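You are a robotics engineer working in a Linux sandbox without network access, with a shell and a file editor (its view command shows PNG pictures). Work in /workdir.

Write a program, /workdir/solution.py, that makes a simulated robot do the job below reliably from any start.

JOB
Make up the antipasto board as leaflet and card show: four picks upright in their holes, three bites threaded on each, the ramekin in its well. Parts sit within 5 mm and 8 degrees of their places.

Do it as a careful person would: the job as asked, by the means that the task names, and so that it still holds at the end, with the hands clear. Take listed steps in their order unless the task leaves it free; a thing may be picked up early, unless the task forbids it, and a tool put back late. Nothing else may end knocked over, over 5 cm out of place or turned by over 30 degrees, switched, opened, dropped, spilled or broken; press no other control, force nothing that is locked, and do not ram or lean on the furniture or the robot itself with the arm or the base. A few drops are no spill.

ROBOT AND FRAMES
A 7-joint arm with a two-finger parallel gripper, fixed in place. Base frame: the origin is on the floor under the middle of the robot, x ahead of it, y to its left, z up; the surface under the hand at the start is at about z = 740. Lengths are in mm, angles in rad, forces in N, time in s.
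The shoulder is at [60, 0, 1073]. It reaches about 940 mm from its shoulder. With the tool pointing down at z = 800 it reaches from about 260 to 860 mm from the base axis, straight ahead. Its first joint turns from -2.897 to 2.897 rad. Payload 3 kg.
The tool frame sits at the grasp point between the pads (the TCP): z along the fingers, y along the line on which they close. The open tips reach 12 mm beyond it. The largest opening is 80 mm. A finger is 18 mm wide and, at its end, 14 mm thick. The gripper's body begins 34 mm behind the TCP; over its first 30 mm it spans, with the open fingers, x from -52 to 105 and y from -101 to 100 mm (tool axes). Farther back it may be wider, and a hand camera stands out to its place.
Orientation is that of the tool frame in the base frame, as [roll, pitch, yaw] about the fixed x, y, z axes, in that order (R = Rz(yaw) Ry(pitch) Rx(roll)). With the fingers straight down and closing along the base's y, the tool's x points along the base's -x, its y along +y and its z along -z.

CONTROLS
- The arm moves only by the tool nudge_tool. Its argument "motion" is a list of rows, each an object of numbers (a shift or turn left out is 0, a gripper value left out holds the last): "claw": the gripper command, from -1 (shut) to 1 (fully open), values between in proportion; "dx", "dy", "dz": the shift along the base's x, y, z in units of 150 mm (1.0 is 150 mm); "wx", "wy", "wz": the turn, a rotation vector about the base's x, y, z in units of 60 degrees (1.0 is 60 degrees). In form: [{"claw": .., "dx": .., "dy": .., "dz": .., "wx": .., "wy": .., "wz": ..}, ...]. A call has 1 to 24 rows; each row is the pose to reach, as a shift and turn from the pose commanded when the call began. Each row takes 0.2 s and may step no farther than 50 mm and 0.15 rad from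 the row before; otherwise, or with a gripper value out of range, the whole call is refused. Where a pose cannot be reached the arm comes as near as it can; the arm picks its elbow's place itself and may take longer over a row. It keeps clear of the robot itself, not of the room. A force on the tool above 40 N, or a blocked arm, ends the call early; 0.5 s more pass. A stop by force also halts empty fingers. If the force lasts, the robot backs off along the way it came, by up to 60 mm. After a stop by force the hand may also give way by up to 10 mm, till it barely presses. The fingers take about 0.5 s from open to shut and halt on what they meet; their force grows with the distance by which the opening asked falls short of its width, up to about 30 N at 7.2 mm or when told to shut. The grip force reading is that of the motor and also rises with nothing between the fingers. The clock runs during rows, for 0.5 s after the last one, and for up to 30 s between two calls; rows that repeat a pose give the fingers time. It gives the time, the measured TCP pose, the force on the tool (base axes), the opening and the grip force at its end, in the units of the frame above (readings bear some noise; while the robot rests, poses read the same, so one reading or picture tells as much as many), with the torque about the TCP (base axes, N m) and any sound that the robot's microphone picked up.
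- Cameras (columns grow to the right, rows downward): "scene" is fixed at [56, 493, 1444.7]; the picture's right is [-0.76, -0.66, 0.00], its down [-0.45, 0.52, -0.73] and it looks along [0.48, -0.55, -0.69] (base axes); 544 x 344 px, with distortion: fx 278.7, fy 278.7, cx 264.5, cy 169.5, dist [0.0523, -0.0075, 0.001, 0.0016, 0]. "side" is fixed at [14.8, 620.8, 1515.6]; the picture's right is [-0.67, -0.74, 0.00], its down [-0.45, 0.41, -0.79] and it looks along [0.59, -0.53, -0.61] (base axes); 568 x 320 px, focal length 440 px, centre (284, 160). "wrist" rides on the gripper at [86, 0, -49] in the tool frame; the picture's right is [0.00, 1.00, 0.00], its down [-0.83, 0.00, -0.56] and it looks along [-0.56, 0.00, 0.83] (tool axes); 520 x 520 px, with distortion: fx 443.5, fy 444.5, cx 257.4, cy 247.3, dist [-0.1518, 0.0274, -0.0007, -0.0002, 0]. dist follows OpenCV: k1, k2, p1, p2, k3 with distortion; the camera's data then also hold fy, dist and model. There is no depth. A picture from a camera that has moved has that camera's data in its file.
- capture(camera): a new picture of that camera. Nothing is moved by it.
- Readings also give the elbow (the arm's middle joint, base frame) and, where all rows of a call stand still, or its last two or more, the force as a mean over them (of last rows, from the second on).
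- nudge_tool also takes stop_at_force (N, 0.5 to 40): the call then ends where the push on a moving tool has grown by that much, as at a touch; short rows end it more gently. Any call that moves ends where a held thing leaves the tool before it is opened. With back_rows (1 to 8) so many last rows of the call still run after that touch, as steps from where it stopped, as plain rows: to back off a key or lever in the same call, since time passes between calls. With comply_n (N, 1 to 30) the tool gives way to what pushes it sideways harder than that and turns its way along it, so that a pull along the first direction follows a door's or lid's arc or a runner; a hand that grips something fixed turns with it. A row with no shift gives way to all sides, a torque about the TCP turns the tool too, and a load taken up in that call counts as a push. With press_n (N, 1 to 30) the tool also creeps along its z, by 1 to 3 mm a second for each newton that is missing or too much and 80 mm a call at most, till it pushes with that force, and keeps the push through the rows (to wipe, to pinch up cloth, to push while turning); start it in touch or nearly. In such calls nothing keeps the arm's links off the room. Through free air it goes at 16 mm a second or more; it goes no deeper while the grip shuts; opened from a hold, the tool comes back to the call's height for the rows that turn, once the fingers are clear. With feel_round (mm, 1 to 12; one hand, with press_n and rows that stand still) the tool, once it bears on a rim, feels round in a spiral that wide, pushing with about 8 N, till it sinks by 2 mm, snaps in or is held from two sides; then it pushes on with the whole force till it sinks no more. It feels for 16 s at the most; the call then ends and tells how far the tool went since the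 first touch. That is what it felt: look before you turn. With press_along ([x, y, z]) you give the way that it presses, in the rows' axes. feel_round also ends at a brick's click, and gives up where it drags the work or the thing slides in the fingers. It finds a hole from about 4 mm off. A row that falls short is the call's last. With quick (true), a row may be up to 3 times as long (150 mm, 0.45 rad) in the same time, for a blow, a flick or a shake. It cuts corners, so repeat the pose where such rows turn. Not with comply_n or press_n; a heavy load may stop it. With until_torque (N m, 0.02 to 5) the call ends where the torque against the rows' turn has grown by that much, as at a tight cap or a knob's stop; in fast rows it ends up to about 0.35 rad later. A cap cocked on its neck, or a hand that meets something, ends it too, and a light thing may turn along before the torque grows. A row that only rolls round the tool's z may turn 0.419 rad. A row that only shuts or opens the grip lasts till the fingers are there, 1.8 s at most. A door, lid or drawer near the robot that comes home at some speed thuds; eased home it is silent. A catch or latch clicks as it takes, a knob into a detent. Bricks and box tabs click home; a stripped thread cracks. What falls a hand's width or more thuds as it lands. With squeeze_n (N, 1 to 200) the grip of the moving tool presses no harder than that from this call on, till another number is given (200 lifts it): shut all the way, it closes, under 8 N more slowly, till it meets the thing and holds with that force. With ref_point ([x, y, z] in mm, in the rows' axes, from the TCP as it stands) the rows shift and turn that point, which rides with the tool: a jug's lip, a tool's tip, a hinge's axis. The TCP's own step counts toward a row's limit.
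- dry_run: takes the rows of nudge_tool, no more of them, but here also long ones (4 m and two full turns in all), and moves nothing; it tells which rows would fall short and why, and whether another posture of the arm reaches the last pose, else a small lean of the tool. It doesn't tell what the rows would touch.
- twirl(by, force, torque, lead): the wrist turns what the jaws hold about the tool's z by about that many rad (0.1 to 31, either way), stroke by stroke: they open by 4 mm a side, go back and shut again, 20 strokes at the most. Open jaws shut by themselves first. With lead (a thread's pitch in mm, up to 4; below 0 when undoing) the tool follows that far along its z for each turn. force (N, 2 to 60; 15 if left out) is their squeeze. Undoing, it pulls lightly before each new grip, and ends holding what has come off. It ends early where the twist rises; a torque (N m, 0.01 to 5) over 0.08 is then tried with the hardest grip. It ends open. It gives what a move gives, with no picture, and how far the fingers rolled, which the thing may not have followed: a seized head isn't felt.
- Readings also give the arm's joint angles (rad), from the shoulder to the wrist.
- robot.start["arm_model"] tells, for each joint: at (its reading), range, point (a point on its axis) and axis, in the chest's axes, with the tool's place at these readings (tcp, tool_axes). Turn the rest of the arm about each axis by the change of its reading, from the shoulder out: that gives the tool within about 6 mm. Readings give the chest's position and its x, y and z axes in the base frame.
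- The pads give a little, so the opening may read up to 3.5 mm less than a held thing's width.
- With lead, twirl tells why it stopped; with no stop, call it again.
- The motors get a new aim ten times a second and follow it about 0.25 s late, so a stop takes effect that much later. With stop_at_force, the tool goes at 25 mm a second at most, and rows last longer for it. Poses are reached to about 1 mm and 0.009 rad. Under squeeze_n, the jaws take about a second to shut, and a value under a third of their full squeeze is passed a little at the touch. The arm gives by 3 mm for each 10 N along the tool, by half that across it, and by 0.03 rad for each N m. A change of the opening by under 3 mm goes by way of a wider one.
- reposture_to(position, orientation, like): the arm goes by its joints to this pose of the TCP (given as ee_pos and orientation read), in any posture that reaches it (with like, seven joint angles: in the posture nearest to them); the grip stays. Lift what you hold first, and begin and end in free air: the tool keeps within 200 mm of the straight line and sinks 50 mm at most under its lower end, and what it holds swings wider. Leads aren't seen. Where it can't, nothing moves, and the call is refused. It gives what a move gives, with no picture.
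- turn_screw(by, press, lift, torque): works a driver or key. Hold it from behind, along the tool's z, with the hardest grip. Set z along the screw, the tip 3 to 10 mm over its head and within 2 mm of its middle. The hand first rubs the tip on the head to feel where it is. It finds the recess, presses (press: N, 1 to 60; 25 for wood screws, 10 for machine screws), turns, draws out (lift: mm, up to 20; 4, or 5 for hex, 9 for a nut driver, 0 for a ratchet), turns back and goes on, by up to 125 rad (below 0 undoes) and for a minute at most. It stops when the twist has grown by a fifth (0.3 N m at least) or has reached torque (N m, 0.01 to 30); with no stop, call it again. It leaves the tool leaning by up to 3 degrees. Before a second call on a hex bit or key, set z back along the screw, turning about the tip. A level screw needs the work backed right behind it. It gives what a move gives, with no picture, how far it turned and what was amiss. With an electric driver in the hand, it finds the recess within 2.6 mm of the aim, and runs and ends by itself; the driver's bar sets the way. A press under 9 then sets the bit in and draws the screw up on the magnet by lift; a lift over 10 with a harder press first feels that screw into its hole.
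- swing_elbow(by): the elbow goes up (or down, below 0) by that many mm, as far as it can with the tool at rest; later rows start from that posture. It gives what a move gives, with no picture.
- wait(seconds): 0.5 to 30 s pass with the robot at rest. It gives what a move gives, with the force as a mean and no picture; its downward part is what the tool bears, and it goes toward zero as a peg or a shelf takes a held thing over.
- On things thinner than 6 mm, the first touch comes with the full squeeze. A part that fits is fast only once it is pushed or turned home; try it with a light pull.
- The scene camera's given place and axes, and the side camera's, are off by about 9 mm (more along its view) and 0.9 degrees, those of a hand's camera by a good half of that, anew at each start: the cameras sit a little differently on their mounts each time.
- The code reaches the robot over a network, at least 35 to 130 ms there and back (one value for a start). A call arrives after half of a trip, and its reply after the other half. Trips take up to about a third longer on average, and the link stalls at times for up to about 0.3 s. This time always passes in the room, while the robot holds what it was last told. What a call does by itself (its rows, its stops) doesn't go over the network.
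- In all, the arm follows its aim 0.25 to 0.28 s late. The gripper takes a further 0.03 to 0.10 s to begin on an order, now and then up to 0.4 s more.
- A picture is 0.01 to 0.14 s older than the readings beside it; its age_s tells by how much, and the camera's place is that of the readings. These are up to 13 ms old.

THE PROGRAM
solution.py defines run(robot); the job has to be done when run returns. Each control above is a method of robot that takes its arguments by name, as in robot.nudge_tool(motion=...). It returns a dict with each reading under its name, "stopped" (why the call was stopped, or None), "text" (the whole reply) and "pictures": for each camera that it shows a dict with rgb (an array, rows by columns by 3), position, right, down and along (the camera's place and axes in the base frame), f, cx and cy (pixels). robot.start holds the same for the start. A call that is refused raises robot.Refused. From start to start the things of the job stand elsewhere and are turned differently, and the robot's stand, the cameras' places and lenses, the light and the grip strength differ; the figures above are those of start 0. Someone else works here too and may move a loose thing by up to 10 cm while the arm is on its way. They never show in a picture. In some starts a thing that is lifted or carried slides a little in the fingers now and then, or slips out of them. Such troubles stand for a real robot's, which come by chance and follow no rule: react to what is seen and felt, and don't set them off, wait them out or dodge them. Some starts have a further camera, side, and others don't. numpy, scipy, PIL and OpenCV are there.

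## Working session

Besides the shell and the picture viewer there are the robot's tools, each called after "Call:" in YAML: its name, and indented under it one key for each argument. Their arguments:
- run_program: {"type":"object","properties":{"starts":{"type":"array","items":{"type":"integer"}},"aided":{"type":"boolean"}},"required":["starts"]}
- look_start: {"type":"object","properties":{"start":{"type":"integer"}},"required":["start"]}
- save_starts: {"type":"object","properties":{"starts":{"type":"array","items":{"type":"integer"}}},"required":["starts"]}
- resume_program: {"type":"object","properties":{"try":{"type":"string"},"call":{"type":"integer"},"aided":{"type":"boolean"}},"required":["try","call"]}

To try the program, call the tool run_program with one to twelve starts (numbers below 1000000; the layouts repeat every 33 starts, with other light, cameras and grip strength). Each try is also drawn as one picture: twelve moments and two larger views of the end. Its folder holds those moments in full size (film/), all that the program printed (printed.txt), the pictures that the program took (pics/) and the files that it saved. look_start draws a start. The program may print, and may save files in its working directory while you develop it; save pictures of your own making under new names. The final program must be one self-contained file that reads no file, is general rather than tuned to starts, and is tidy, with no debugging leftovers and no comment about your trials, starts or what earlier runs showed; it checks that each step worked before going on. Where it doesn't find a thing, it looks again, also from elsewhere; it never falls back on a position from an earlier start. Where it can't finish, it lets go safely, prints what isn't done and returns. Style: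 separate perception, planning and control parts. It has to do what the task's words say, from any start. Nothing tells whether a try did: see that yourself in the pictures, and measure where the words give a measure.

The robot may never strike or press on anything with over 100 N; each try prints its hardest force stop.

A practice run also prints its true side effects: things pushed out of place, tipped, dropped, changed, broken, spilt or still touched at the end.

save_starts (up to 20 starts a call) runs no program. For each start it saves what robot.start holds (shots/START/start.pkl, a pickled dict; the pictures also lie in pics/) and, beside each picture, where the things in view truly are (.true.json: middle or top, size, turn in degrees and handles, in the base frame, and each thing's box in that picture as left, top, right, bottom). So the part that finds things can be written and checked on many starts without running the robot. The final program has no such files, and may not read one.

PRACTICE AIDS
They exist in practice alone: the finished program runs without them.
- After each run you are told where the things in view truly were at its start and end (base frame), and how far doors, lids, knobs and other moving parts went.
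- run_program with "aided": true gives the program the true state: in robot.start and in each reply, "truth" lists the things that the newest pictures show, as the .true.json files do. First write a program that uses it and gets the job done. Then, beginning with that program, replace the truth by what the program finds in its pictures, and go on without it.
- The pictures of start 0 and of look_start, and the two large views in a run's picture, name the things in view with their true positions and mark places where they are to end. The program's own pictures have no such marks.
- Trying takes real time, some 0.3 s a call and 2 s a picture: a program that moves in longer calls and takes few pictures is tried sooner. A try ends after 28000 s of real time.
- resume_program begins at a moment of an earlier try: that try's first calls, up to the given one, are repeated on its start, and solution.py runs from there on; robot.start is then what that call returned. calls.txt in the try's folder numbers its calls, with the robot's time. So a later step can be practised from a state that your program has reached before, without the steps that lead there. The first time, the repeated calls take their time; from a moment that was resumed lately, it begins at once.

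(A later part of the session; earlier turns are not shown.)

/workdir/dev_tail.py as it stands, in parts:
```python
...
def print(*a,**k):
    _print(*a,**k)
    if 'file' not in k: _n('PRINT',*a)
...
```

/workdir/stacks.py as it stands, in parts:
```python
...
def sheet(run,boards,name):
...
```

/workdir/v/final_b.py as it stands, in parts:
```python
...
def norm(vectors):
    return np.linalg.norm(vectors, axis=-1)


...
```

```bash
cd /workdir && cmp solution.py v/final_b.py && cmp solution.py runs/041_start147/solution.py && echo "solution.py is the file that was run" && python3 -c "
import stacks
stacks.sheet('041',{136:(543,223,170),137:(545,75,155),138:(283,508,51),139:(604,158,-96),140:(681,91,-115),141:(364,512,43),142:(569,70,8),143:(574,127,-6),144:(583,-232,142),145:(602,71,-177),146:(569,117,86),147:(484,34,-17)},'v/st.png')"; head -c 1500 runs/041_start143/calls.txt; echo; cat runs/041_start143/printed.txt; cat t_meas.py
```

```text
solution.py is the file that was run
1 1.7 s nudge_tool
2 1.8 s capture
3 4.0 s nudge_tool
4 4.0 s capture
5 6.3 s nudge_tool
6 6.3 s capture
7 7.5 s swing_elbow
8 12.5 s nudge_tool
9 12.5 s capture
10 13.7 s swing_elbow
11 15.9 s nudge_tool
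12 16.0 s capture
13 17.2 s swing_elbow
14 38.0 s nudge_tool
15 38.1 s capture
16 42.5 s nudge_tool
17 42.5 s capture
18 48.2 s nudge_tool
19 50.6 s nudge_tool
20 50.6 s capture
21 54.8 s nudge_tool
22 54.8 s capture
23 74.1 s nudge_tool
24 74.1 s capture
25 79.4 s nudge_tool
26 79.4 s capture
27 81.5 s swing_elbow
28 86.0 s nudge_tool
29 86.1 s capture
30 87.1 s nudge_tool
31 90.0 s nudge_tool
32 91.2 s nudge_tool
33 91.3 s capture
34 93.3 s nudge_tool
35 98.8 s nudge_tool
36 99.6 s nudge_tool
37 99.6 s capture
38 102.3 s nudge_tool
39 106.7 s nudge_tool
40 107.9 s nudge_tool
41 109.8 s nudge_tool
42 109.9 s capture
43 113.4 s nudge_tool
44 113.5 s capture
45 119.0 s nudge_tool
46 119.0 s capture
47 122.0 s nudge_tool
48 122.0 s capture
49 123.0 s nudge_tool
50 126.0 s nudge_tool
51 127.2 s nudge_tool
52 127.3 s capture
53 129.3 s nudge_tool
54 134.8 s nudge_tool
55 135.9 s nudge_tool
56 136.0 s capture
57 138.6 s nudge_tool
58 143.1 s nudge_tool
59 144.3 s nudge_tool
60 146.2 s nudge_tool
61 146.3 s capture
62 149.8 s nudge_tool
63 149.8 s capture
64 155.3 s nudge_tool
65 155.3 s capture
66 157.6 s nudge_tool
67 157.7 s capture
68 158.7 s nudge_tool
69 161.7 s nudge_tool
70 162.8 s nudge_tool
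71 162.9 s capture
72 164.9 s nudge_tool
73 170.6 s nudge_tool
74 172.4 s nudge_t
tomato on pick 3: the tomato does not lie as it was measured
cheese on pick 4: the arm was stopped on its way (stopped in row 7: the held thing left the tool; the commanded pose is now the measured one)
cheese on pick 4: the arm was stopped on its way (stopped in row 7: the held thing left the tool; the commanded pose is now the measured one)
cheese on pick 4: the arm was stopped on its way (stopped in row 7: the held thing left the tool; the commanded pose is now the measured one)
olive on pick 1: the arm was stopped on its way (stopped in row 16: the held thing left the tool; the commanded pose is now the measured one)
The board is made up.
import sys,re
from dev import *
def true_pose(t):
    return t
for f in sorted(glob.glob('runs/%s_*'%sys.argv[1])):
    run=f[5:]; r=Run(run); L=open(f+'/trace.txt').read().split('\n'); pic=None; last=None
    for i,l in enumerate(L):
        m=re.match(r'\d+ pic (\d+) ',l)
        if m: pic=int(m[1])
        m=re.match(r'\s+measure pick \[([-\d. ]+)\] tilt (\d+) share (\S+)',l)
        if m and int(m[2])>20:
            p=np.array(m[1].split(),float); tr=min([t for t in r.L[pic]['truth'] if 'pick' in t['name']],key=lambda t:norm(t['centre']-p),default=None)
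            last='%s pic %d err %s tilt %s share %s'%(run[4:],pic,tr and np.round(p-tr['centre'],1),m[2],m[3]); bad=tr is None or norm(p-tr['centre'])>2.5
            if bad: print(last)
        if 'as it was measured' in l or 'no grasp' in l: print('    ',l,'| after',last,'|',L[i-1].strip()[:90])
```

View /workdir/v/st.png

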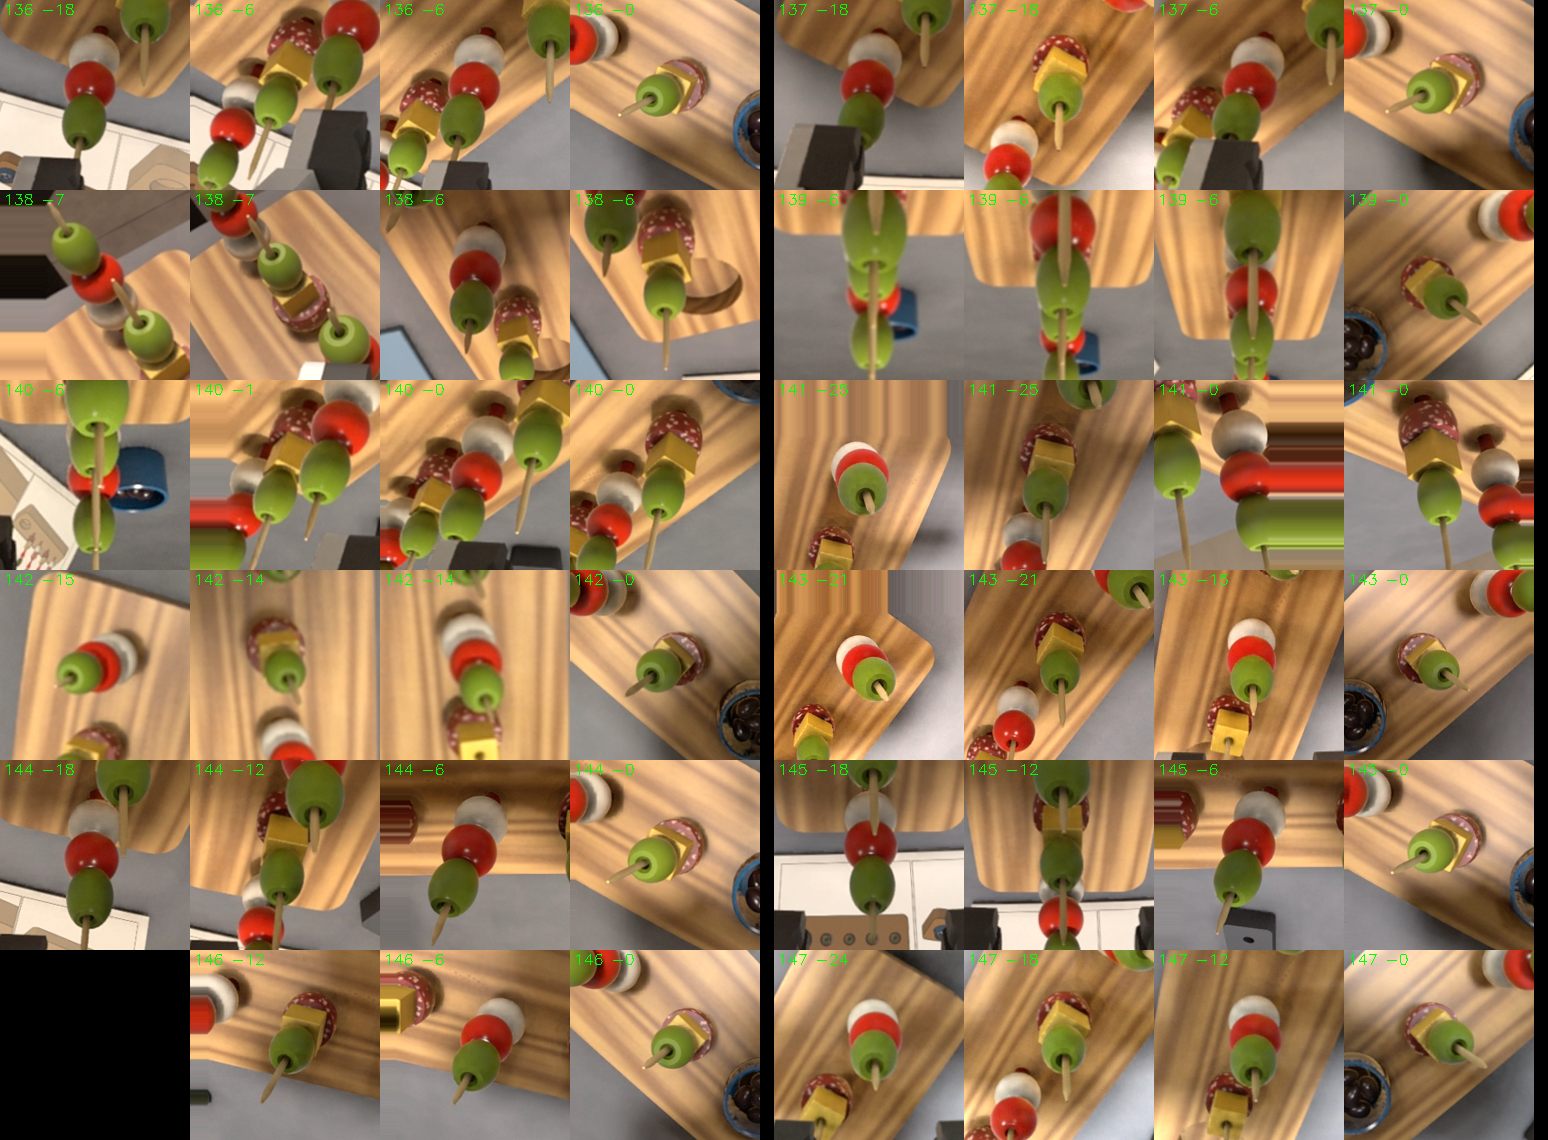

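```bash
cd /workdir && python3 - <<'E'
import cv2,numpy as np,glob
cv2.imwrite('v/m.png',np.vstack([(255*(cv2.resize(cv2.imread(sorted(glob.glob(f'runs/041_start{s}/film/*.png'))[-1]),(1280,800),interpolation=cv2.INTER_CUBIC)/255)**0.7).astype(np.uint8)[100:700] for s in (139,146)]))
E
grep -v "nudge_tool$\|capture$\|swing_elbow$" runs/041_start143/calls.txt | cut -c1-200; echo; grep -v "nudge_tool$\|capture$\|swing_elbow$" runs/041_start137/calls.txt | cut -c1-160 | head -30; for s in 137 143 144; do ls runs/041_start$s/pics/*_wrist.png | wc -l; done
```

```text
116
136
119
```

View /workdir/v/m.png

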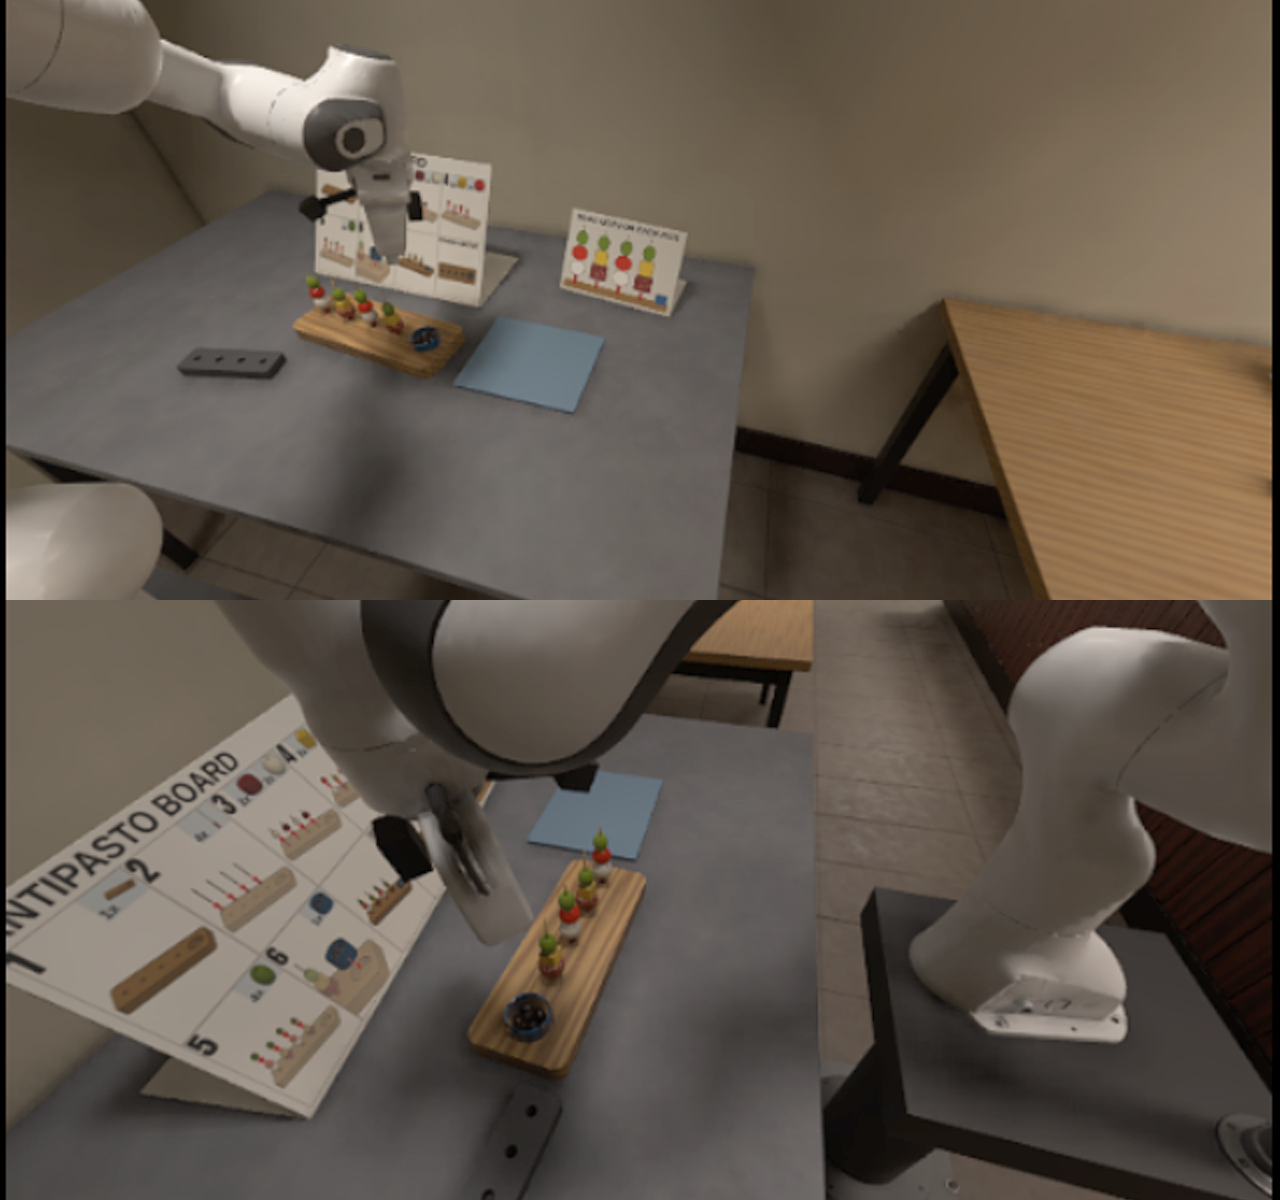

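```bash
cd /workdir && python3 - <<'E'
import cv2,numpy as np,glob
rows=[]
for s,lo,n in ((144,33,10),(137,62,10),(143,70,30)):
    fs=sorted(glob.glob(f'runs/041_start{s}/pics/*_wrist.png'))[lo:lo+n]; T=[]
    for i,f in enumerate(fs):
        t=cv2.resize(cv2.imread(f),(200,200),interpolation=cv2.INTER_AREA); cv2.putText(t,f'{s}:{lo+i} {f[-13:-10]}',(3,14),0,0.5,(0,255,0),1); T.append(t)
    rows+=[np.hstack(T[i:i+10]) for i in range(0,n,10)]
cv2.imwrite('v/m.png',np.vstack(rows))
E
```

```text
(no output)
```

View /workdir/v/m.png

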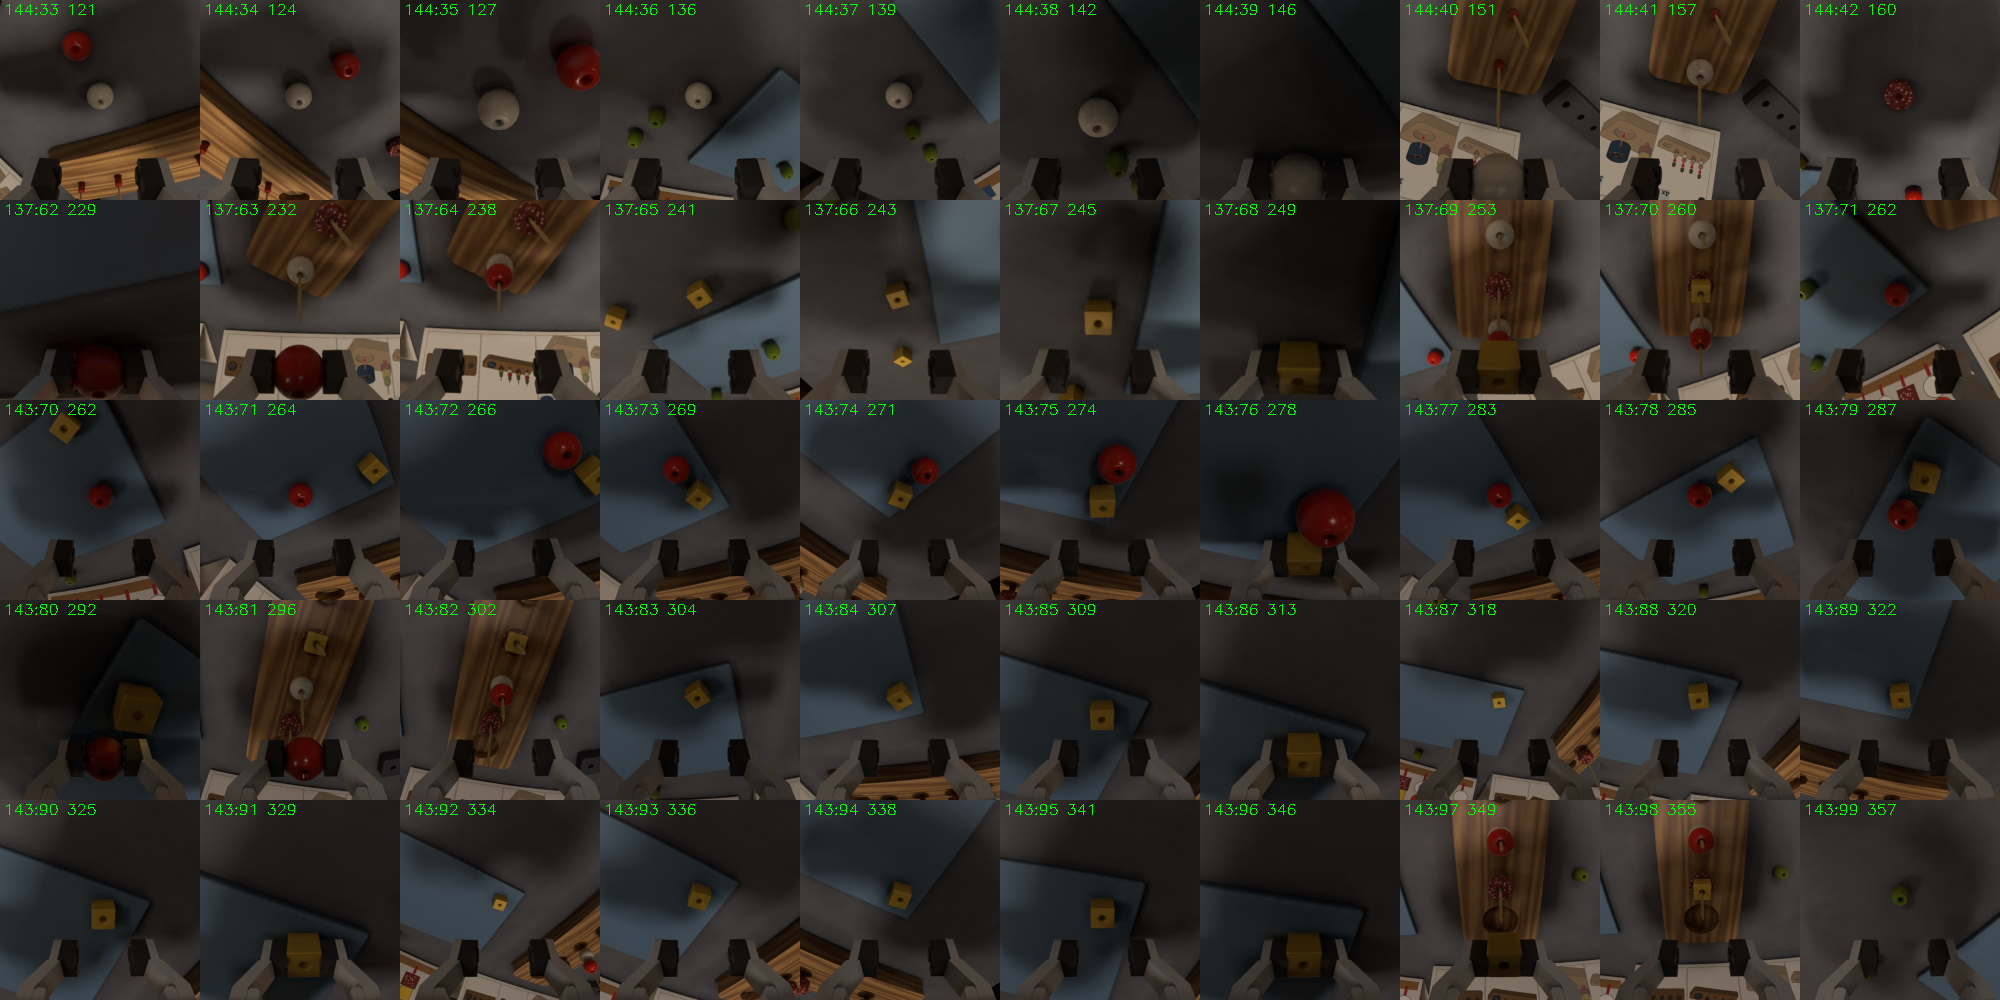

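```bash
cd /workdir && python3 - <<'E'
import cv2,numpy as np,glob,json
rows=[]
for s,lo,n in ((144,46,10),(137,71,20)):
    fs=sorted(glob.glob(f'runs/041_start{s}/pics/*_wrist.png'))[lo:lo+n]; T=[]
    for i,f in enumerate(fs):
        t=(255*(cv2.resize(cv2.imread(f),(200,200),interpolation=cv2.INTER_AREA)/255)**0.65).astype(np.uint8); cv2.putText(t,f'{s}:{lo+i} {f[-13:-10]}',(3,14),0,0.5,(0,255,0),1); T.append(t)
    rows+=[np.hstack(T[i:i+10]) for i in range(0,n,10)]
cv2.imwrite('v/m.png',np.vstack(rows))
def spot(s,i,colour,z):
    f=sorted(glob.glob(f'runs/041_start{s}/pics/*_wrist.png'))[i]; j=json.load(open(f[:-3]+'json'))
    p,a=np.array(j['position']),np.array(j['along']); return np.round(p+a*(z-p[2])/a[2])
for i in list(range(33,39))+list(range(46,56)): print(144,i,spot(144,i,0,752))
for i in range(71,88): print(137,i,spot(137,i,0,762))
# end positions reported for the picks and the ramekin, against the holes and the well
D={136:((543,223,170),[(495,232),(609,211),(552,222),(666,200),(430,244)]),137:((545,75,155),[(500,96),(553,72),(605,46),(658,22),(442,125)]),
138:((283,508,51),[(205,410),(277,501),(241,456),(314,546),(355,598)]),139:((604,158,-96),[(599,109),(605,167),(610,224),(616,282),(593,43)]),
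140:((681,91,-115),[(660,46),(685,99),(709,151),(733,205),(632,-13)]),141:((364,512,43),[(357,506),(400,546),(273,427),(315,466),(448,590)]),
142:((569,70,8),[(618,77),(503,60),(560,69),(445,52),(684,87)]),143:((574,127,-6),[(623,122),(565,127),(507,133),(449,138),(689,115)]),
144:((583,-232,142),[(544,-201),(590,-237),(636,-273),(681,-309),(493,-161)]),145:((602,71,-177),[(552,69),(611,72),(727,77),(668,74),(487,67)]),
146:((569,117,86),[(573,165),(569,108),(564,50),(560,-8),(579,231)]),147:((484,34,-17),[(364,70),(531,20),(475,37),(420,54),(594,1)])}
for s,((x,y,d),P) in D.items():
    H=np.array([x,y])+np.outer([-125,-67,-9,49,114.6],[np.cos(np.radians(d)),np.sin(np.radians(d))])
    print(s,'worst mm',np.linalg.norm(np.array(P)[:,None]-H,axis=2).min(0).max().round(1))
E
```

```text
144 33 [ 540. -361.  752.]
144 34 [ 537. -360.  752.]
144 35 [ 541. -371.  752.]
144 36 [ 244. -687.  752.]
144 37 [ 243. -690.  752.]
144 38 [ 243. -670.  752.]
144 46 [ 662. -287.  752.]
144 47 [ 666. -286.  752.]
144 48 [ 486. -641.  752.]
144 49 [ 483. -642.  752.]
144 50 [ 484. -636.  752.]
144 51 [ 483. -644.  752.]
144 52 [ 473. -632.  752.]
144 53 [ 461. -598.  752.]
144 54 [742. -54. 752.]
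144 55 [750. -48. 752.]
137 71 [ 689. -113.  762.]
137 72 [ 687. -119.  762.]
137 73 [ 672. -127.  762.]
137 74 [ 461. -339.  762.]
137 75 [ 468. -350.  762.]
137 76 [ 449. -350.  762.]
137 77 [ 429. -364.  762.]
137 78 [522.  87. 762.]
137 79 [522.  88. 762.]
137 80 [ 686. -115.  762.]
137 81 [ 685. -120.  762.]
137 82 [ 679. -131.  762.]
137 83 [ 664. -161.  762.]
137 84 [608.  78. 762.]
137 85 [610.  79. 762.]
137 86 [ 458. -116.  762.]
137 87 [ 463. -127.  762.]
136 worst mm 1.3
137 worst mm 1.8
138 worst mm 1.1
139 worst mm 1.4
140 worst mm 1.1
141 worst mm 0.6
142 worst mm 1.8
143 worst mm 2.2
144 worst mm 0.9
145 worst mm 2.1
146 worst mm 2.0
147 worst mm 0.7
```

View /workdir/v/m.png

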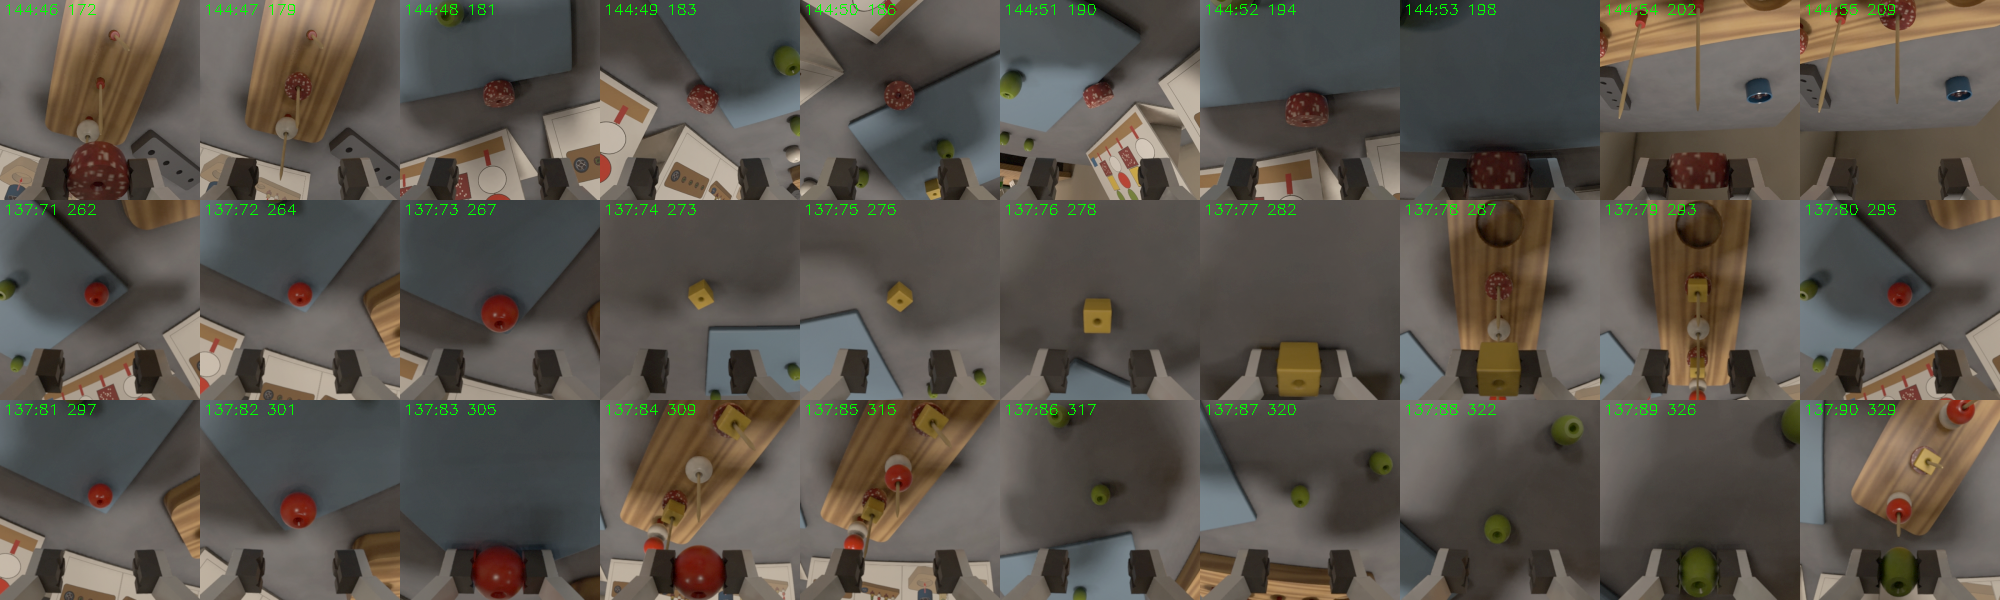

